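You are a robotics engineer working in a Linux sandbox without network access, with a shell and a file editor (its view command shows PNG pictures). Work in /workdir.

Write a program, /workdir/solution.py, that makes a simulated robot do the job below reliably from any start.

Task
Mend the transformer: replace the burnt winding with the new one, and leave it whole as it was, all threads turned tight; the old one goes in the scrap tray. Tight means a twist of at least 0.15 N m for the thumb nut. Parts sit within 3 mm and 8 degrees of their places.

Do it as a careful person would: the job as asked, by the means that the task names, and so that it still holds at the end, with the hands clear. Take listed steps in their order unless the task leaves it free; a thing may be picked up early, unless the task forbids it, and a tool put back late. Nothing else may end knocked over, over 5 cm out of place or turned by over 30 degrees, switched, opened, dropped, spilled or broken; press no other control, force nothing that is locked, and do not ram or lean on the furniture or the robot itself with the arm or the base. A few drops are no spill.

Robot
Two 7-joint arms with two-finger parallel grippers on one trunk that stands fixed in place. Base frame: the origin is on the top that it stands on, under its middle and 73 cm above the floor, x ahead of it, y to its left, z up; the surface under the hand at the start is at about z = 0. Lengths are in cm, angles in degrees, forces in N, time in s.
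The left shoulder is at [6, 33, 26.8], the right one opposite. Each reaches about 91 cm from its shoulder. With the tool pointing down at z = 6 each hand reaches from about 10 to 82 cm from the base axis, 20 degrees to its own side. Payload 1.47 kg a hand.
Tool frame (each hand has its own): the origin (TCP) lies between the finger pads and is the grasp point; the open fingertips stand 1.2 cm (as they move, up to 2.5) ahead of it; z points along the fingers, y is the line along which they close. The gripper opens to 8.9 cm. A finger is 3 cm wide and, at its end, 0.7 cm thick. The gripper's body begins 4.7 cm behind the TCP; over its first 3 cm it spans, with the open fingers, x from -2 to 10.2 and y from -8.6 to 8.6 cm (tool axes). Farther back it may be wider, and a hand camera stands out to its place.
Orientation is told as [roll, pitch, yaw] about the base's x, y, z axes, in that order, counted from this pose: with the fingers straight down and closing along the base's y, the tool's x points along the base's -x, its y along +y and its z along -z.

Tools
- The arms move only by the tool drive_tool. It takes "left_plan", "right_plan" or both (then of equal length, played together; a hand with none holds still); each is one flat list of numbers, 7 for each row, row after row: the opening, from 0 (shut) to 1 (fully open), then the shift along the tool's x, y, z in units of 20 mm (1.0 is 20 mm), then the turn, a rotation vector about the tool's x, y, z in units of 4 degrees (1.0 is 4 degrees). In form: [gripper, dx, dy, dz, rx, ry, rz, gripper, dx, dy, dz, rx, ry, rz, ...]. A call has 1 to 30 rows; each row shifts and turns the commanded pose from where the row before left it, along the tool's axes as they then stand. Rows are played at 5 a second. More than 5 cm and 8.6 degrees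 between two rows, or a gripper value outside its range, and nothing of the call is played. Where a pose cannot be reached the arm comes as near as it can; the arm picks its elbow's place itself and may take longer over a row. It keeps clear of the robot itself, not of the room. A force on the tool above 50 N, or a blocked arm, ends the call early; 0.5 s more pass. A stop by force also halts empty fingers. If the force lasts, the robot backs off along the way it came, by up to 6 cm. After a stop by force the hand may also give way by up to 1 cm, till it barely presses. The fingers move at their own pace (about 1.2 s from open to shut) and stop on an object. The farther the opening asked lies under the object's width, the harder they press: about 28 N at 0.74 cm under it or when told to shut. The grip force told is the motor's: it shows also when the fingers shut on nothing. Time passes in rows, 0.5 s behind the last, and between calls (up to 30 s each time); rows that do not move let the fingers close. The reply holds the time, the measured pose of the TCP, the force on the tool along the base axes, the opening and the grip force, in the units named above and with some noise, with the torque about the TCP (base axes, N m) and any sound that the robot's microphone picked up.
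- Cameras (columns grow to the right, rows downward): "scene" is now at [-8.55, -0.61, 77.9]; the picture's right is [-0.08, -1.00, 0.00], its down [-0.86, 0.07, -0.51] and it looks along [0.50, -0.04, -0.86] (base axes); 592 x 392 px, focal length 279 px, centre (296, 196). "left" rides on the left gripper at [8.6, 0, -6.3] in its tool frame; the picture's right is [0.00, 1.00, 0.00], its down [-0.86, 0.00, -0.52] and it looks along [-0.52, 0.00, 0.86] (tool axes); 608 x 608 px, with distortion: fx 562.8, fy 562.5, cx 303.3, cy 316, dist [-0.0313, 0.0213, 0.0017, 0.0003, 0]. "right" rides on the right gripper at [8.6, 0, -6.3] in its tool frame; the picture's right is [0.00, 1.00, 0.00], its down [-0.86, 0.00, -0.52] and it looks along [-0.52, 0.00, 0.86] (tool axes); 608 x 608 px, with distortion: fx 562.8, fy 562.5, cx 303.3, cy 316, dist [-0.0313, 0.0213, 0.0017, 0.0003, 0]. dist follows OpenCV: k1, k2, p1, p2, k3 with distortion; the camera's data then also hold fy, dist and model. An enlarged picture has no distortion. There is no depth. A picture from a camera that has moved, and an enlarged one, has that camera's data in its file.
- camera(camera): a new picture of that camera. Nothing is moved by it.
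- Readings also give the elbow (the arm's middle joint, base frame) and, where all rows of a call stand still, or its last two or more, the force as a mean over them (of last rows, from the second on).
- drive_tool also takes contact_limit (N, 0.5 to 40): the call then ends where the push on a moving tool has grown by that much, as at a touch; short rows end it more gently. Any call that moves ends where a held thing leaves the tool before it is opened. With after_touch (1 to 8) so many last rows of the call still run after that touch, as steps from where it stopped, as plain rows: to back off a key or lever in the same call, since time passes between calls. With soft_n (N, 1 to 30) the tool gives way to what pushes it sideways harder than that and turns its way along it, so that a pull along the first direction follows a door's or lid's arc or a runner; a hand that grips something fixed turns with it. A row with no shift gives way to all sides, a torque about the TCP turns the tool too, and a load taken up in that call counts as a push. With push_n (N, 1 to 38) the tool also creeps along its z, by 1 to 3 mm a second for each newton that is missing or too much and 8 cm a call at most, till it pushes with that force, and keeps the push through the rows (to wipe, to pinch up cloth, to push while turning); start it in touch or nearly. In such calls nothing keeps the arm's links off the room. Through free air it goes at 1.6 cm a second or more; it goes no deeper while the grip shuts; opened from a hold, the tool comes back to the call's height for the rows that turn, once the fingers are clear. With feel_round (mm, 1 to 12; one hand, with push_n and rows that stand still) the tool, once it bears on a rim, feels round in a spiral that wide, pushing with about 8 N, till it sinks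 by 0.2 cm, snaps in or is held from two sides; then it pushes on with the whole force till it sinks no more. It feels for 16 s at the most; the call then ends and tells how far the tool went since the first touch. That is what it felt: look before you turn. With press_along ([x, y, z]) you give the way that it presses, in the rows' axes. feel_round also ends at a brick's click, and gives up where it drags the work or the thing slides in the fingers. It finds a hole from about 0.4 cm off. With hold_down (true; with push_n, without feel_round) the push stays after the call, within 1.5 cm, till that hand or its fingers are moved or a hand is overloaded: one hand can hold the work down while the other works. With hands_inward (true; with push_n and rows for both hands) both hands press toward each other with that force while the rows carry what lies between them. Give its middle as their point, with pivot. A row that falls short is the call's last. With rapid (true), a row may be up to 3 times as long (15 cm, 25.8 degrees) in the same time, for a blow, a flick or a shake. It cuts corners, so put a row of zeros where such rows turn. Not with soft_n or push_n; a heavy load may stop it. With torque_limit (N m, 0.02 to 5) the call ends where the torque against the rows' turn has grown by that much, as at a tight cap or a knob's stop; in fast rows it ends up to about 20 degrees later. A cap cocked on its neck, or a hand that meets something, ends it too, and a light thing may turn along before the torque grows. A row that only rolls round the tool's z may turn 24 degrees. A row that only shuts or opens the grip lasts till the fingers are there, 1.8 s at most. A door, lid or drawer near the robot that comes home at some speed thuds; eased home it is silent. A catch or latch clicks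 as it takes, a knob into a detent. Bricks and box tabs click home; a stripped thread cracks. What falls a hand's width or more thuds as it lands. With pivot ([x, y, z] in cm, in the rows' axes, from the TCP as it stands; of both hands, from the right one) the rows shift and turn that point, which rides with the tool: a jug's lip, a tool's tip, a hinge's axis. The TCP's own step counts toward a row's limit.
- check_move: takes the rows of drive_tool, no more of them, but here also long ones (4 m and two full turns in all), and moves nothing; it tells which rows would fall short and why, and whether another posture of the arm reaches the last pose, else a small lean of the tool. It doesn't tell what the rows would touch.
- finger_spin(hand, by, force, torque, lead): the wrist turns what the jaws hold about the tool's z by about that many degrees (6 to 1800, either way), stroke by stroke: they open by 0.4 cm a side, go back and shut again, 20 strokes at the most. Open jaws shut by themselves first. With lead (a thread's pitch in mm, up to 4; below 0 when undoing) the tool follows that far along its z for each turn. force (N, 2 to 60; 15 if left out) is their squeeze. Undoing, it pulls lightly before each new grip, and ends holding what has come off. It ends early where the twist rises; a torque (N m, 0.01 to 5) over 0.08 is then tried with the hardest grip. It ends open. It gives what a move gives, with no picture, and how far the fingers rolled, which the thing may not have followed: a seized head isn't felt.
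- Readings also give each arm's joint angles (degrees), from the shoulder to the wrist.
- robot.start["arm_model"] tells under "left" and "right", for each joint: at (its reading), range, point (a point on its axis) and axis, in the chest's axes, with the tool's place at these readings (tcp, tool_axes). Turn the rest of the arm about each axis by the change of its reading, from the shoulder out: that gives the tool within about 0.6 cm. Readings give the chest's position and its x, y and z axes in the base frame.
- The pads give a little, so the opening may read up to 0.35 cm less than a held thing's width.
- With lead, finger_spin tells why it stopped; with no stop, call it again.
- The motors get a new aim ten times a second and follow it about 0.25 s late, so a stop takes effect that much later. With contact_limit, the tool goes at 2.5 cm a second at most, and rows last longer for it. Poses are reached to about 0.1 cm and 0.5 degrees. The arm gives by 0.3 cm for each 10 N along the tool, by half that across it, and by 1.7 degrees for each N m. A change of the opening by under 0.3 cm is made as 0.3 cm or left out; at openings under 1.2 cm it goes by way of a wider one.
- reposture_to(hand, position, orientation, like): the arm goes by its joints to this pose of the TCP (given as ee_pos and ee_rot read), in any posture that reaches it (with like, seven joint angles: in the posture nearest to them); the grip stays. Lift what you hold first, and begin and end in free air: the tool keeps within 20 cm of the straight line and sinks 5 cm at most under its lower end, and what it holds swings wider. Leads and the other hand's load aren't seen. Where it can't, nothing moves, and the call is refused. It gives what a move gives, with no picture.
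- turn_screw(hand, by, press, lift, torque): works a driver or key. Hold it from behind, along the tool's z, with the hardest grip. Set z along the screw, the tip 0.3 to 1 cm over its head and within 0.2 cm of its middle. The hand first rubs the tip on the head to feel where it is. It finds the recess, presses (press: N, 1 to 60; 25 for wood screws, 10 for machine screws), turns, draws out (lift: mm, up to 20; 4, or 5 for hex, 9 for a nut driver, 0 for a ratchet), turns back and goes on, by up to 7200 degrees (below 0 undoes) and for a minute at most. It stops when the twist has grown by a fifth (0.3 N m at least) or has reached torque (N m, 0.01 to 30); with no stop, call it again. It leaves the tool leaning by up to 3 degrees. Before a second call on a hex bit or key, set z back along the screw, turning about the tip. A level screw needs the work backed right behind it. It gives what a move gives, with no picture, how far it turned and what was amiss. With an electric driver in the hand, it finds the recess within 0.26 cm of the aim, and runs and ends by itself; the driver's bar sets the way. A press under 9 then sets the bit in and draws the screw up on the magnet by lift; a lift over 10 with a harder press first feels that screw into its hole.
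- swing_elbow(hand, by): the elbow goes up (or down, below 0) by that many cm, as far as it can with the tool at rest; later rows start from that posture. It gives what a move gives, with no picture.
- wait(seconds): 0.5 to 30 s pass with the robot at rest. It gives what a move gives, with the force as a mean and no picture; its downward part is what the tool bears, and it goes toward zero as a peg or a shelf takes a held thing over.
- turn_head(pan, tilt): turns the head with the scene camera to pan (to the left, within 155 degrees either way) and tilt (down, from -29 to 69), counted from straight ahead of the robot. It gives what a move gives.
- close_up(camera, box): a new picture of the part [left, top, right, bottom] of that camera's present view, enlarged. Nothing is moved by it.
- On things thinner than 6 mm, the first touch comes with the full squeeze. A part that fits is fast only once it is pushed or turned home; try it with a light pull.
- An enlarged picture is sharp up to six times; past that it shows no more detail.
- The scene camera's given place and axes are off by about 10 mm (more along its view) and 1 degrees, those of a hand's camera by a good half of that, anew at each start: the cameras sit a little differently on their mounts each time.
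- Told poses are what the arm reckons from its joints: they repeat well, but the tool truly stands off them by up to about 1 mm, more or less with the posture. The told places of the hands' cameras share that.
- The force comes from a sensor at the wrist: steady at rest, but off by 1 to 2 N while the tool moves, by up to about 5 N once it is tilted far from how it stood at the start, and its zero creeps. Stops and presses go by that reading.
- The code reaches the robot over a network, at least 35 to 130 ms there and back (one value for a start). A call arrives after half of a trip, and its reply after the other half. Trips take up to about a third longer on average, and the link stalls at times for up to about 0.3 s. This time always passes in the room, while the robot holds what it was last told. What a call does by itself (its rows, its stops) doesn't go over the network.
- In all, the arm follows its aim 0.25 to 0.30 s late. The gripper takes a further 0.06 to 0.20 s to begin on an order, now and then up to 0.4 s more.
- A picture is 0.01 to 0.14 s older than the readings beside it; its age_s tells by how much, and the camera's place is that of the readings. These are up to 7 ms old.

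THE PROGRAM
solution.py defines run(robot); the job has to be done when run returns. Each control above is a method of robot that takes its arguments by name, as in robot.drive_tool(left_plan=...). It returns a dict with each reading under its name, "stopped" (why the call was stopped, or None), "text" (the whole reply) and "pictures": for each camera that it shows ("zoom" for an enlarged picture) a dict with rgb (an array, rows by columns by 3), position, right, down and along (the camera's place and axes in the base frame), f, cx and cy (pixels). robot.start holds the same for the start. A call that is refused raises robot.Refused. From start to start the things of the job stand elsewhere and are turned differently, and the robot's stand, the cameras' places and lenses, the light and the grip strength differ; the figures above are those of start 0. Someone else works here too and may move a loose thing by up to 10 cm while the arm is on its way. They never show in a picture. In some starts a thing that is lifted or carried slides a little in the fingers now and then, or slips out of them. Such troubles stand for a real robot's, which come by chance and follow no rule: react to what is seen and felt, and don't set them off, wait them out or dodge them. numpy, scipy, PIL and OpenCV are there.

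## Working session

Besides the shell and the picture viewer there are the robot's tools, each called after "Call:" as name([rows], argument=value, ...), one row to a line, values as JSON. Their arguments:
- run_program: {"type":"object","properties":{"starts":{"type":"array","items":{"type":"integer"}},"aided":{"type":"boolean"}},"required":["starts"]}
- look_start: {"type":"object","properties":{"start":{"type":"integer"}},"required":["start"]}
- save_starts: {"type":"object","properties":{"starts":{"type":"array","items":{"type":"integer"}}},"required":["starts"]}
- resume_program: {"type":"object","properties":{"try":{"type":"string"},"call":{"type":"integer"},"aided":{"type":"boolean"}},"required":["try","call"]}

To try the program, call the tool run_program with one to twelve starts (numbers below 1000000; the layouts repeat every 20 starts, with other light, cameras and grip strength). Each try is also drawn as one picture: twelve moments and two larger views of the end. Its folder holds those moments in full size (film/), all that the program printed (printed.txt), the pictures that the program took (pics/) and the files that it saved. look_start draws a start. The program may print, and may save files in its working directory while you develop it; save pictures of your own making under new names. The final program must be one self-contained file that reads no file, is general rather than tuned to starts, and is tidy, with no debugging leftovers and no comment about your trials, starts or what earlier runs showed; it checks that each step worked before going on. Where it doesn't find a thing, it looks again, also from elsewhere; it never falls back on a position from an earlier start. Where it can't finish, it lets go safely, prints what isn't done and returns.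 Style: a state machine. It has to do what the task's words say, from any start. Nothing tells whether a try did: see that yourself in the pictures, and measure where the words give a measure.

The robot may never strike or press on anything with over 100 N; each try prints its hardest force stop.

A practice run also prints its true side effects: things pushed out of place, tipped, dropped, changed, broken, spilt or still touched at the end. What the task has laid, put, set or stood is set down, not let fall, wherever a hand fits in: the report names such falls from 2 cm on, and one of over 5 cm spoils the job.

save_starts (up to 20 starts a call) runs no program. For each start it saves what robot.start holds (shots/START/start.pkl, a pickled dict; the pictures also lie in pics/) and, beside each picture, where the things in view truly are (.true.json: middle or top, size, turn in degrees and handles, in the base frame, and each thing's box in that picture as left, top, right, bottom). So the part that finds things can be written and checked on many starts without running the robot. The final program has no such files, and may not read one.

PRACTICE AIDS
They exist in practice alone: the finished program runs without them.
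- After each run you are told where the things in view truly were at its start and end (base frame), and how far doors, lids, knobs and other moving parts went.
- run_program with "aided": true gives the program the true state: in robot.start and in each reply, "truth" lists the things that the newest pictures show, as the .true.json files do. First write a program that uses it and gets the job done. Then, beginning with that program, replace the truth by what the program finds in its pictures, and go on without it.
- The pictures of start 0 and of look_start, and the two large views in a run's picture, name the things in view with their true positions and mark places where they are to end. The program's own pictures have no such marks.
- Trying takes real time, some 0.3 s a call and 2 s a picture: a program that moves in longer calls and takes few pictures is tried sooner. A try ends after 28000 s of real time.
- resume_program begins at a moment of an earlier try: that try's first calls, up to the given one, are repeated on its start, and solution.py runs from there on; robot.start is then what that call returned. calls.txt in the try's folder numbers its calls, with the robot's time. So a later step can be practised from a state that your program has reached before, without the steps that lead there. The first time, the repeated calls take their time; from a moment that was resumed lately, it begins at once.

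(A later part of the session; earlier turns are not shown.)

```bash
cd /workdir; ls; cat dev/build.sh; awk 'length>120' dev/src/*.py; wc -l dev/src/*.py; ls runs 2>/dev/null | tail
```

```text
dev
log.txt
pics
runs
shots
solution.py
start0
#!/bin/bash
cd /workdir
cat dev/src/*.py > solution.py
if [ "$1" = dev ]; then (echo; cat dev/spy.py dev/hooks.py $2) >> solution.py; fi
python3 -c "import ast;ast.parse(open('solution.py').read())" && python3 -c "import solution" && wc -l solution.py; rm -rf __pycache__
  139 dev/src/a_head.py
  254 dev/src/b_shapes.py
  314 dev/src/c_sight.py
  178 dev/src/d_hand.py
  281 dev/src/e_scene.py
  353 dev/src/f_moves.py
  552 dev/src/g_job.py
 2071 total
044_start154
044_start156
045_start141
045_start142
045_start145
045_start146
045_start149
045_start150
045_start159
045_start167
```

```bash
cd /workdir; dev/build.sh dev; cat dev/hooks.py; cat dev/ev.sh
```

```text
2148 solution.py
# ---- dev only: logs states and fits beside the truth
TRUE={'transformer':'transformer frame','scrap tray':'scrap tray','burnt winding':'burnt winding','new winding':'new winding','collar':'red insulating collar','upper core':'upper ferrite core','clamp bar':'clamp bar','first thumb nut':'thumb nut','second thumb nut':'thumb nut'}
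def _f(a): return '['+','.join('%.2f'%v for v in a)+']'
def _cmp(name,kind,pose):
    c=Body(kind.shape,np.eye(4)).corners(); mid=carry(pose,(c.min(0)+c.max(0))/2)
    out=f"{name} mid={_f(mid)} yaw={heading(pose):.1f} lean={lean(pose):.1f}"
    T=[t for t in (_spy.truth or []) if t['name']==TRUE[name]]
    if T:
        t=min(T,key=lambda t:np.linalg.norm(mid-t['centre'])); out+=f" TRUE {t['centre']} yaw={t['yaw']} tilt={t['tilt']} err={_f(mid-t['centre'])}"
    return out
_fit=fit; _merits=[]
def fit(*a,**k):
    r=_fit(*a,**k); _merits.append(round(r[1],2)); return r
def _wrap(cls,name,after):
    f=getattr(cls,name)
    def g(self,*a,**k):
        _merits.clear(); t0=time.process_time(); r=f(self,*a,**k); after(self,r,time.process_time()-t0,*a); return r
    setattr(cls,name,g)
_wrap(Scene,'confirm',lambda s,r,t,thing,*a: log('   # confirm',r,_merits,_cmp(thing.name,thing.kind,thing.pose)))
_wrap(Scene,'candidates',lambda s,r,t,thing,*a: log('   # candidates',thing.name,'%.1fs'%t,sorted(_merits)[::-1][:6],[_cmp(thing.name,thing.kind,p) for p,_ in r[:1]]))
_wrap(Scene,'calibrate',lambda s,r,t,*a: log('   # mount',_f(step_of(s.mount.pose)),_merits,_cmp('transformer',FRAME,s.frame.pose)))
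_wrap(Worker,'sight',lambda s,r,t,thing,*a: thing.place=='frame' and log('   # seated',_merits,_cmp(thing.name,thing.kind,thing.pose)))
_wrap(Worker,'check_grip',lambda s,r,t,*a: log('   # grip',r,_merits,'in_hand',_f(s.in_hand[:3,3]),'tilt',_f(np.degrees(np.arcsin(s.in_hand[:2,2]))),_cmp(s.held.name,s.held.kind,s.held.pose)))
_wrap(Worker,'touch_down',lambda s,r,t,*a: log('   # touch %s above %.2f'%(s.held.name,r)))
_wrap(Worker,'best_of',lambda s,r,t,o,part,*a: log('   # best %.1fs'%t,_f(r.pose[:3,3]),_f(tool_angles(r.pose)),'w %.2f play %.1f cost %.0f wrist %.0f room %.2f'%(r.width,r.play,r.cost,s.hand.wrist_at(r.pose),room_at(r,s.scene.obstacles(part)))))
_wrap(Job,'wrist_span',lambda s,r,t,*a: log('   # span',r))
def _state(name):
    f=getattr(Job,name)
    def g(self):
        _spy.tag=name; log(f"== {name} {self.thing.name if self.thing else ''} call={_spy.n} real={time.time()-_t0:.0f}")
        if name not in ('choose',):
            try: pickle.dump(dict(things=[(t.name,t.place,t.pose,t.thread,t.tight) for t in (self.scene.frame,self.scene.tray,*self.scene.parts)],mount=(self.scene.mount.pose,self.scene.mount.bench),heights=self.scene.heights.astype(np.float16),in_hand=self.worker.in_hand,aim=self.hand.aim,opening=self.hand.opening),open(f's{_spy.n:04d}_{name}.pkl','wb'))
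            except Exception as e: log(e)
        try: return f(self)
        except Setback as e: log('!! setback',e); raise
    setattr(Job,name,g)
for _s in State:
    if _s not in (State.DONE,State.CHOOSE): _state(_s.name.lower())
_t0=time.time()
def run(robot):
    global _spy
    import resource
    _spy=Spy(robot); job=Job(_spy); job.run(); log('end real %.0f cpu %.0f mem %d'%(time.time()-_t0,time.process_time(),resource.getrusage(0).ru_maxrss/1e3))
#!/bin/bash
# ev.sh RUNDIR BEFORE AFTER [N]: log lines round the first N setbacks
grep -v 'check_move' $1/log.txt | grep -B${2:-6} -A${3:-6} -m${4:-1} '^!!' | sed -E 's/ J=\[[^]]*\]//; s/ M=\[[^]]*\]//' | cut -c1-${5:-330}
```

Call:
run_program(starts=[146,171,172,173,174,176,178,183], aided=true)

```text
start 146: the program ran to its end; ended at 1038 s after 655 calls; force stops 0; side effects: none; picture: runs/046_start146/film.png
truly, at the start (base frame, cm): copper coil middle [25.8, 15.2, 5.1], turned -90.0 degrees; new winding middle [19.4, -5.6, 1.7], turned 9.0 degrees; red insulating collar middle [25.8, 10.8, 6.3], turned -90.0 degrees; upper ferrite core middle [25.8, 13.0, 6.8], turned -90.0 degrees; clamp bar middle [25.8, 13.0, 9.1], turned -90.0 degrees; thumb nut middle [25.8, 19.0, 10.3], turned -90.0 degrees; thumb nut middle [25.8, 7.0, 10.3], turned -90.0 degrees; burnt winding middle [25.8, 10.8, 5.1], turned -90.0 degrees; scrap top [23.2, -16.6, 0.4], turned -79.0 degrees; leaflet middle [49.4, 12.3, 13.3], turned -78.0 degrees; scrap tray middle [23.2, -16.6, 1.3], turned -79.0 degrees; transformer frame middle [25.8, 13.0, 5.3], turned -90.0 degrees; white top cap middle [25.8, -35.0, 0.9], turned 90.0 degrees; green valve middle [31.6, -42.0, 5.4], turned -45.0 degrees
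truly, at the end (base frame, cm): copper coil middle [25.7, 15.2, 5.1], turned -90.0 degrees; new winding middle [25.7, 10.8, 5.1], turned -9.0 degrees; red insulating collar middle [25.6, 10.7, 6.3], turned -89.0 degrees; upper ferrite core middle [25.7, 12.9, 6.8], turned -91.0 degrees; clamp bar middle [25.7, 13.1, 9.1], turned -90.0 degrees; thumb nut middle [25.8, 19.0, 10.3], turned -134.0 degrees; thumb nut middle [25.7, 7.0, 10.3], turned -61.0 degrees; burnt winding middle [23.2, -16.6, 2.1], turned -49.0 degrees; scrap top [23.2, -16.6, 0.4], turned -79.0 degrees; transformer frame middle [25.7, 13.0, 5.3], turned -90.0 degrees; leaflet middle [49.4, 12.3, 13.3], turned -78.0 degrees; scrap tray middle [23.2, -16.6, 1.3], turned -79.0 degrees

start 171: the program ran to its end; ended at 890 s after 593 calls; force stops 0; side effects: none; picture: runs/046_start171/film.png
truly, at the start (base frame, cm): copper coil middle [30.8, 10.2, 5.1], turned -90.0 degrees; new winding middle [28.0, -10.9, 1.7], turned -21.0 degrees; red insulating collar middle [30.8, 5.8, 6.3], turned -90.0 degrees; upper ferrite core middle [30.8, 8.0, 6.8], turned -90.0 degrees; clamp bar middle [30.8, 8.0, 9.1], turned -90.0 degrees; thumb nut middle [30.8, 14.0, 10.3], turned -90.0 degrees; thumb nut middle [30.8, 2.0, 10.3], turned -90.0 degrees; burnt winding middle [30.8, 5.8, 5.1], turned -90.0 degrees; scrap top [13.7, -9.5, 0.4], turned -145.0 degrees; leaflet middle [55.5, 15.1, 13.3], turned -86.0 degrees; transformer frame middle [30.8, 8.0, 5.3], turned -90.0 degrees; white top cap middle [30.8, -40.0, 0.9], turned 90.0 degrees; green valve middle [36.6, -47.0, 5.4], turned -45.0 degrees; scrap tray middle [13.7, -9.5, 1.3], turned -145.0 degrees; red valve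 middle [30.0, -47.0, 4.6], turned -130.0 degrees
truly, at the end (base frame, cm): copper coil middle [30.7, 10.2, 5.1], turned -90.0 degrees; new winding middle [30.8, 5.8, 5.1], turned 28.0 degrees; red insulating collar middle [30.8, 5.8, 6.3], turned -97.0 degrees; upper ferrite core middle [30.8, 8.0, 6.8], turned -89.0 degrees; clamp bar middle [30.8, 8.1, 9.1], turned -90.0 degrees; thumb nut middle [30.7, 14.0, 10.3], turned -163.0 degrees; thumb nut middle [30.8, 2.0, 10.3], turned -99.0 degrees; burnt winding middle [13.8, -9.4, 2.1], turned -114.0 degrees; transformer frame middle [30.8, 8.0, 5.3], turned -90.0 degrees; leaflet middle [55.5, 15.1, 13.3], turned -86.0 degrees; scrap tray middle [13.7, -9.5, 1.3], turned -145.0 degrees

start 172: the program ran to its end; ended at 931 s after 595 calls; force stops 0; side effects: none; picture: runs/046_start172/film.png
truly, at the start (base frame, cm): copper coil middle [25.8, 10.2, 5.1], turned -90.0 degrees; new winding middle [19.5, -6.1, 1.7], turned 135.0 degrees; red insulating collar middle [25.8, 5.8, 6.3], turned -90.0 degrees; upper ferrite core middle [25.8, 8.0, 6.8], turned -90.0 degrees; clamp bar middle [25.8, 8.0, 9.1], turned -90.0 degrees; thumb nut middle [25.8, 14.0, 10.3], turned -90.0 degrees; thumb nut middle [25.8, 2.0, 10.3], turned -90.0 degrees; burnt winding middle [25.8, 5.8, 5.1], turned -90.0 degrees; scrap top [19.1, -18.8, 0.4], turned -83.0 degrees; leaflet middle [54.8, -1.0, 13.3], turned -88.0 degrees; transformer frame middle [25.8, 8.0, 5.3], turned -90.0 degrees; scrap tray middle [19.1, -18.8, 1.3], turned -83.0 degrees
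truly, at the end (base frame, cm): copper coil middle [25.8, 10.2, 5.1], turned -90.0 degrees; new winding middle [25.8, 5.9, 5.1], turned 109.0 degrees; red insulating collar middle [25.8, 5.9, 6.3], turned -78.0 degrees; upper ferrite core middle [25.8, 8.1, 6.8], turned -90.0 degrees; clamp bar middle [25.8, 8.1, 9.1], turned -90.0 degrees; thumb nut middle [25.8, 14.0, 10.3], turned -88.0 degrees; thumb nut middle [25.8, 2.0, 10.3], turned -20.0 degrees; transformer frame middle [25.8, 8.0, 5.3], turned -90.0 degrees; leaflet middle [54.8, -1.0, 13.3], turned -88.0 degrees

start 173: the program ran to its end; ended at 996 s after 651 calls; force stops 0; side effects: none; picture: runs/046_start173/film.png
truly, at the start (base frame, cm): copper coil middle [25.8, -4.8, 5.1], turned -90.0 degrees; new winding middle [28.4, 11.2, 1.7], turned -39.0 degrees; red insulating collar middle [25.8, -9.2, 6.3], turned -90.0 degrees; upper ferrite core middle [25.8, -7.0, 6.8], turned -90.0 degrees; clamp bar middle [25.8, -7.0, 9.1], turned -90.0 degrees; thumb nut middle [25.8, -1.0, 10.3], turned -90.0 degrees; thumb nut middle [25.8, -13.0, 10.3], turned -90.0 degrees; burnt winding middle [25.8, -9.2, 5.1], turned -90.0 degrees; scrap top [21.4, -30.7, 0.4], turned -99.0 degrees; leaflet middle [47.8, 2.0, 13.3], turned -83.0 degrees; red valve middle [21.8, -68.0, 4.6], turned -65.0 degrees; red valve middle [28.3, -68.0, 4.6], turned -80.0 degrees; red valve middle [25.0, -62.0, 4.6], turned -130.0 degrees; black valve middle [34.8, -68.0, 6.3], turned -105.0 degrees; green valve middle [31.6, -62.0, 5.4], turned -45.0 degrees; valve stand middle [28.3, -65.0, 1.2], turned -90.0 degrees
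truly, at the end (base frame, cm): copper coil middle [25.8, -4.8, 5.1], turned -90.0 degrees; new winding middle [25.7, -9.2, 5.1], turned -130.0 degrees; red insulating collar middle [25.8, -9.2, 6.3], turned -91.0 degrees; upper ferrite core middle [25.7, -7.0, 6.8], turned -91.0 degrees; clamp bar middle [25.8, -7.0, 9.1], turned -90.0 degrees; thumb nut middle [25.8, -1.0, 10.3], turned -59.0 degrees; thumb nut middle [25.8, -13.0, 10.3], turned 43.0 degrees; burnt winding middle [24.4, -31.2, 2.1], turned -142.0 degrees; scrap top [21.4, -30.7, 0.4], turned -99.0 degrees; transformer frame middle [25.8, -7.0, 5.3], turned -90.0 degrees; leaflet middle [47.8, 2.0, 13.3], turned -83.0 degrees; scrap tray middle [21.4, -30.7, 1.3], turned -99.0 degrees
pick: no way to the place for the collar

start 174: the program ran to its end; ended at 956 s after 629 calls; force stops 0; side effects: none; picture: runs/046_start174/film.png
truly, at the start (base frame, cm): copper coil middle [20.8, 20.2, 5.1], turned -90.0 degrees; new winding middle [6.5, 11.6, 1.7], turned 142.0 degrees; red insulating collar middle [20.8, 15.8, 6.3], turned -90.0 degrees; upper ferrite core middle [20.8, 18.0, 6.8], turned -90.0 degrees; clamp bar middle [20.8, 18.0, 9.1], turned -90.0 degrees; thumb nut middle [20.8, 24.0, 10.3], turned -90.0 degrees; thumb nut middle [20.8, 12.0, 10.3], turned -90.0 degrees; burnt winding middle [20.8, 15.8, 5.1], turned -90.0 degrees; leaflet middle [46.8, 17.7, 13.3], turned -83.0 degrees; transformer frame middle [20.8, 18.0, 5.3], turned -90.0 degrees; scrap tray middle [19.2, -15.8, 1.3], turned -97.0 degrees
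truly, at the end (base frame, cm): copper coil middle [20.8, 20.2, 5.1], turned -90.0 degrees; new winding middle [20.8, 15.8, 5.1], turned 103.0 degrees; red insulating collar middle [20.8, 15.8, 6.3], turned -62.0 degrees; upper ferrite core middle [20.8, 18.0, 6.8], turned -91.0 degrees; clamp bar middle [20.8, 18.0, 9.1], turned -90.0 degrees; thumb nut middle [20.8, 24.0, 10.3], turned -86.0 degrees; thumb nut middle [20.8, 12.0, 10.3], turned -89.0 degrees; burnt winding middle [19.1, -15.8, 2.1], turned -67.0 degrees; scrap top [19.2, -15.8, 0.4], turned -97.0 degrees; transformer frame middle [20.8, 18.0, 5.3], turned -90.0 degrees; leaflet middle [46.8, 17.7, 13.3], turned -83.0 degrees

start 176: the program ran to its end; ended at 969 s after 606 calls; force stops 0; side effects: none; picture: runs/046_start176/film.png
truly, at the start (base frame, cm): copper coil middle [30.8, -4.8, 5.1], turned -90.0 degrees; new winding middle [37.1, -23.1, 1.7], turned 86.0 degrees; red insulating collar middle [30.8, -9.2, 6.3], turned -90.0 degrees; upper ferrite core middle [30.8, -7.0, 6.8], turned -90.0 degrees; clamp bar middle [30.8, -7.0, 9.1], turned -90.0 degrees; thumb nut middle [30.8, -1.0, 10.3], turned -90.0 degrees; thumb nut middle [30.8, -13.0, 10.3], turned -90.0 degrees; burnt winding middle [30.8, -9.2, 5.1], turned -90.0 degrees; scrap top [19.5, -27.1, 0.4], turned -19.0 degrees; leaflet middle [56.8, 1.9, 13.3], turned -87.0 degrees; transformer frame middle [30.8, -7.0, 5.3], turned -90.0 degrees; scrap tray middle [19.5, -27.1, 1.3], turned -19.0 degrees; white top cap middle [30.8, -55.0, 0.9], turned 90.0 degrees; green valve middle [36.6, -62.0, 5.4], turned -45.0 degrees
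truly, at the end (base frame, cm): copper coil middle [30.7, -4.8, 5.1], turned -90.0 degrees; new winding middle [30.8, -9.2, 5.1], turned 94.0 degrees; red insulating collar middle [30.8, -9.2, 6.3], turned -77.0 degrees; upper ferrite core middle [30.7, -7.0, 6.8], turned -89.0 degrees; clamp bar middle [30.7, -7.0, 9.1], turned -90.0 degrees; thumb nut middle [30.7, -1.0, 10.3], turned -78.0 degrees; thumb nut middle [30.7, -13.0, 10.3], turned -88.0 degrees; burnt winding middle [20.3, -24.7, 2.1], turned -92.0 degrees; scrap top [19.5, -27.1, 0.4], turned -19.0 degrees; transformer frame middle [30.7, -7.0, 5.3], turned -90.0 degrees; leaflet middle [56.8, 1.9, 13.3], turned -87.0 degrees; scrap tray middle [19.5, -27.1, 1.3], turned -19.0 degrees

start 178: the program ran to its end; ended at 1002 s after 673 calls; force stops 0; side effects: none; picture: runs/046_start178/film.png
truly, at the start (base frame, cm): copper coil middle [25.8, 15.2, 5.1], turned -90.0 degrees; new winding middle [29.6, -4.3, 1.7], turned 67.0 degrees; red insulating collar middle [25.8, 10.8, 6.3], turned -90.0 degrees; upper ferrite core middle [25.8, 13.0, 6.8], turned -90.0 degrees; clamp bar middle [25.8, 13.0, 9.1], turned -90.0 degrees; thumb nut middle [25.8, 19.0, 10.3], turned -90.0 degrees; thumb nut middle [25.8, 7.0, 10.3], turned -90.0 degrees; burnt winding middle [25.8, 10.8, 5.1], turned -90.0 degrees; scrap top [29.0, -20.7, 0.4], turned -81.0 degrees; leaflet middle [45.4, 12.4, 13.3], turned -92.0 degrees; scrap tray middle [29.0, -20.7, 1.3], turned -81.0 degrees; transformer frame middle [25.8, 13.0, 5.3], turned -90.0 degrees; green valve middle [31.6, -42.0, 5.4], turned -45.0 degrees; white top cap middle [25.8, -35.0, 0.9], turned 90.0 degrees; red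 valve middle [25.0, -42.0, 4.6], turned -130.0 degrees; black valve middle [34.8, -48.0, 6.3], turned -105.0 degrees
truly, at the end (base frame, cm): copper coil middle [25.6, 15.2, 5.1], turned -89.0 degrees; new winding middle [25.7, 10.8, 5.1], turned 17.0 degrees; red insulating collar middle [25.7, 10.7, 6.3], turned -99.0 degrees; upper ferrite core middle [25.6, 13.0, 6.8], turned -89.0 degrees; clamp bar middle [25.7, 13.0, 9.1], turned -90.0 degrees; thumb nut middle [25.6, 18.9, 10.3], turned 157.0 degrees; thumb nut middle [25.7, 6.9, 10.3], turned -86.0 degrees; burnt winding middle [28.9, -20.6, 2.1], turned -51.0 degrees; scrap top [29.0, -20.7, 0.4], turned -81.0 degrees; leaflet middle [45.4, 12.4, 13.3], turned -92.0 degrees; transformer frame middle [25.7, 12.9, 5.3], turned -90.0 degrees

start 183: the program ran to its end; ended at 1166 s after 719 calls; force stops 0; side effects: none; picture: runs/046_start183/film.png
truly, at the start (base frame, cm): copper coil middle [30.8, 10.2, 5.1], turned -90.0 degrees; new winding middle [38.4, -9.3, 1.7], turned -91.0 degrees; red insulating collar middle [30.8, 5.8, 6.3], turned -90.0 degrees; upper ferrite core middle [30.8, 8.0, 6.8], turned -90.0 degrees; clamp bar middle [30.8, 8.0, 9.1], turned -90.0 degrees; thumb nut middle [30.8, 14.0, 10.3], turned -90.0 degrees; thumb nut middle [30.8, 2.0, 10.3], turned -90.0 degrees; burnt winding middle [30.8, 5.8, 5.1], turned -90.0 degrees; scrap top [14.7, -1.9, 0.4], turned -169.0 degrees; leaflet middle [56.0, 19.8, 13.3], turned -105.0 degrees; transformer frame middle [30.8, 8.0, 5.3], turned -90.0 degrees; scrap tray middle [14.7, -1.9, 1.3], turned -169.0 degrees
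truly, at the end (base frame, cm): copper coil middle [30.8, 10.2, 5.1], turned -90.0 degrees; new winding middle [30.8, 5.8, 5.1], turned -8.0 degrees; red insulating collar middle [30.9, 5.8, 6.3], turned -90.0 degrees; upper ferrite core middle [30.8, 8.1, 6.8], turned -89.0 degrees; clamp bar middle [30.9, 8.1, 9.1], turned -90.0 degrees; thumb nut middle [30.8, 14.0, 10.3], turned 153.0 degrees; thumb nut middle [30.8, 2.0, 10.3], turned -123.0 degrees; burnt winding middle [14.8, -1.9, 2.1], turned -138.0 degrees; scrap top [14.7, -1.8, 0.4], turned -169.0 degrees; transformer frame middle [30.8, 8.0, 5.3], turned -90.0 degrees; leaflet middle [56.0, 19.8, 13.3], turned -105.0 degrees; scrap tray middle [14.7, -1.8, 1.3], turned -169.0 degrees
pick: the fingers did not get the first thumb nut
pick: the first thumb nut is not where it was
```

View /workdir/runs/046_start172/film.png

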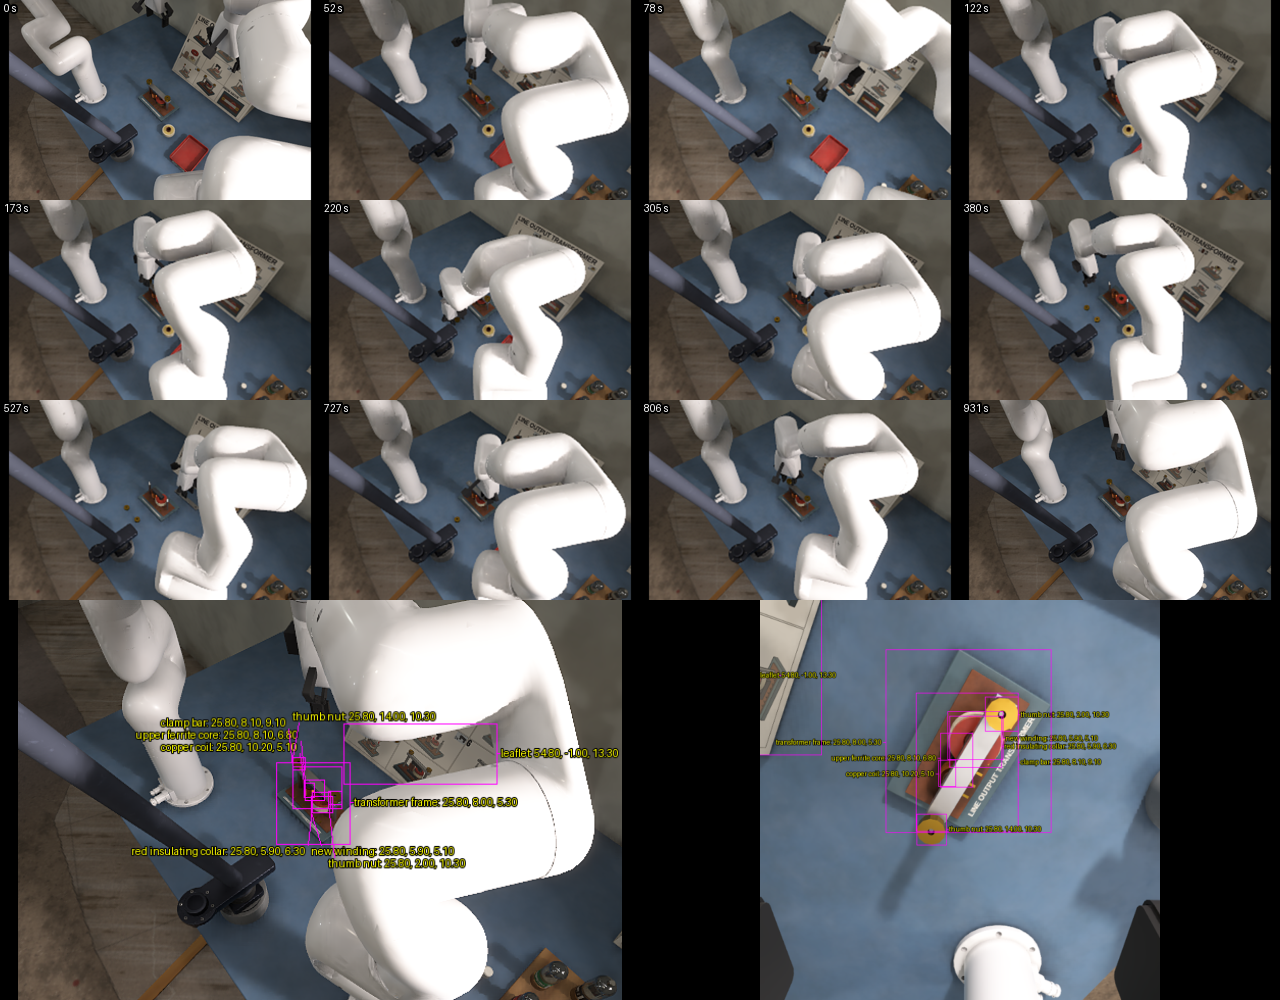

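```bash
cd /workdir; dev/ev.sh runs/046_start183 14 8 1 260; echo; grep -E '^==|confirm' runs/046_start172/log.txt | tail -15 | cut -c1-250
```

```text
360 D {right: 2, push_n: 8, feel_round: 4} t=570.8 p=[30.89,8.01,11.17] r=[-0.7,3.0,-90.0] F=[0.1,0.1,-0.4] w=2.0 g=28.5 the right tool went since the first touch: [-0.01, -0.06, -1.76] | stopped in row 2 (right hand): it sank and bears again, or is held from 
361 D {right: 1} t=572.0 p=[30.9,8.02,11.17] r=[-0.7,3.0,-90.0] F=[-0.1,-0.2,-0.6] w=3.32 g=0.0 
362 D {right: 4} t=573.4 p=[30.84,8.05,14.6] r=[-0.6,3.0,-90.0] F=[-0.1,-0.1,-0.7] w=3.32 g=0.1 
363 camera v048_insert
   # confirm True [0.73] transformer mid=[30.75,8.13,5.21] yaw=-89.9 lean=0.7 TRUE [30.8, 8.0, 5.3] yaw=-90.0 tilt=0 err=[-0.05,0.13,-0.09]
   # seated [0.73, 0.91] clamp bar mid=[30.77,8.18,9.01] yaw=-89.9 lean=0.8 TRUE [30.9, 8.1, 9.1] yaw=-90.0 tilt=0 err=[-0.13,0.08,-0.09]
== pick first thumb nut call=363 real=358
   # best 0.2s [29.01,-6.95,2.79] [-142.09,-0.00,0.00] w 2.55 play 1.3 cost 19 wrist 11 room 2.00
365 D {right: 15} t=577.9 p=[29.09,-6.98,7.38] r=[-0.1,-0.4,-142.2] F=[0.4,-0.2,-0.6] w=3.81 g=0.1 
366 camera v049_pick
   # confirm True [0.9] first thumb nut mid=[29.03,-6.91,0.68] yaw=-142.9 lean=0.1 TRUE [29.1, -7.0, 0.7] yaw=-112.0 tilt=0 err=[-0.07,0.09,-0.02]
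367 D {right: 2} t=579.1 p=[29.02,-6.86,7.38] r=[0.0,0.2,-142.1] F=[0.2,0.0,-0.4] w=3.81 g=0.0 
368 D {right: 10, contact_limit: 6} t=581.7 p=[29.0,-6.89,2.77] r=[0.0,0.2,-142.2] F=[0.2,0.2,-0.5] w=3.83 g=0.1 
369 D {right: 1} t=583.1 p=[28.98,-6.9,2.76] r=[0.0,0.2,-142.2] F=[0.3,0.0,-0.5] w=0.0 g=21.1 
!! setback the fingers did not get the first thumb nut
== recover first thumb nut call=369 real=362
370 D {right: 1} t=584.5 p=[28.98,-6.9,2.75] r=[0.0,0.2,-142.2] F=[0.2,0.0,-0.5] w=3.27 g=0.1 
371 D {right: 4} t=586.0 p=[29.01,-6.86,7.07] r=[0.0,0.2,-142.2] F=[0.4,0.0,-0.7] w=3.27 g=0.0 
== pick first thumb nut call=371 real=363
   # best 1.3s [29.03,-6.91,2.77] [-52.93,-0.00,-0.06] w 2.55 play 1.3 cost 19 wrist -79 room 2.00
373 D {right: 21} t=592.4 p=[29.03,-6.88,7.37] r=[0.0,-0.1,-52.6] F=[0.2,0.0,-0.4] w=3.89 g=0.1 
374 camera v050_pick
   # confirm False [0.0] first thumb nut mid=[29.03,-6.91,0.68] yaw=-142.9 lean=0.1 TRUE [22.9, -14.0, 0.7] yaw=-114.0 tilt=0 err=[6.13,7.09,-0.02]

   # confirm True [0.91] first thumb nut mid=[13.01,15.12,0.75] yaw=152.4 lean=0.1 TRUE [13.0, 15.2, 0.7] yaw=-106.0 tilt=0 err=[0.01,-0.08,0.05]
== insert first thumb nut call=355 real=354
   # confirm True [0.77] transformer mid=[25.70,7.88,5.38] yaw=-90.2 lean=0.3 TRUE [25.8, 8.0, 5.3] yaw=-90.0 tilt=0 err=[-0.10,-0.12,0.08]
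== screw_down first thumb nut call=385 real=377
   # confirm True [0.77] transformer mid=[25.71,7.88,5.38] yaw=-90.2 lean=0.2 TRUE [25.8, 8.0, 5.3] yaw=-90.0 tilt=0 err=[-0.09,-0.12,0.08]
== pick second thumb nut call=465 real=464
   # confirm True [0.92] second thumb nut mid=[12.94,7.03,0.81] yaw=106.2 lean=0.1 TRUE [13.0, 7.1, 0.7] yaw=-162.0 tilt=0 err=[-0.06,-0.07,0.11]
== insert second thumb nut call=472 real=470
   # confirm True [0.76] transformer mid=[25.78,7.85,5.29] yaw=-90.2 lean=0.5 TRUE [25.8, 8.0, 5.3] yaw=-90.0 tilt=0 err=[-0.02,-0.15,-0.01]
== screw_down second thumb nut call=504 real=495
   # confirm True [0.77] transformer mid=[25.78,7.85,5.28] yaw=-90.1 lean=0.4 TRUE [25.8, 8.0, 5.3] yaw=-90.0 tilt=0 err=[-0.02,-0.15,-0.02]
== inspect  call=580 real=573
   # confirm True [0.91] scrap tray mid=[18.93,-18.85,1.52] yaw=97.1 lean=0.2 TRUE [19.1, -18.8, 1.3] yaw=-83.0 tilt=0 err=[-0.17,-0.05,0.22]
   # confirm True [0.92] burnt winding mid=[21.88,-18.49,2.18] yaw=82.5 lean=0.3 TRUE [22.0, -18.4, 2.1] yaw=23.0 tilt=0 err=[-0.12,-0.09,0.08]
== finish  call=595 real=585
```

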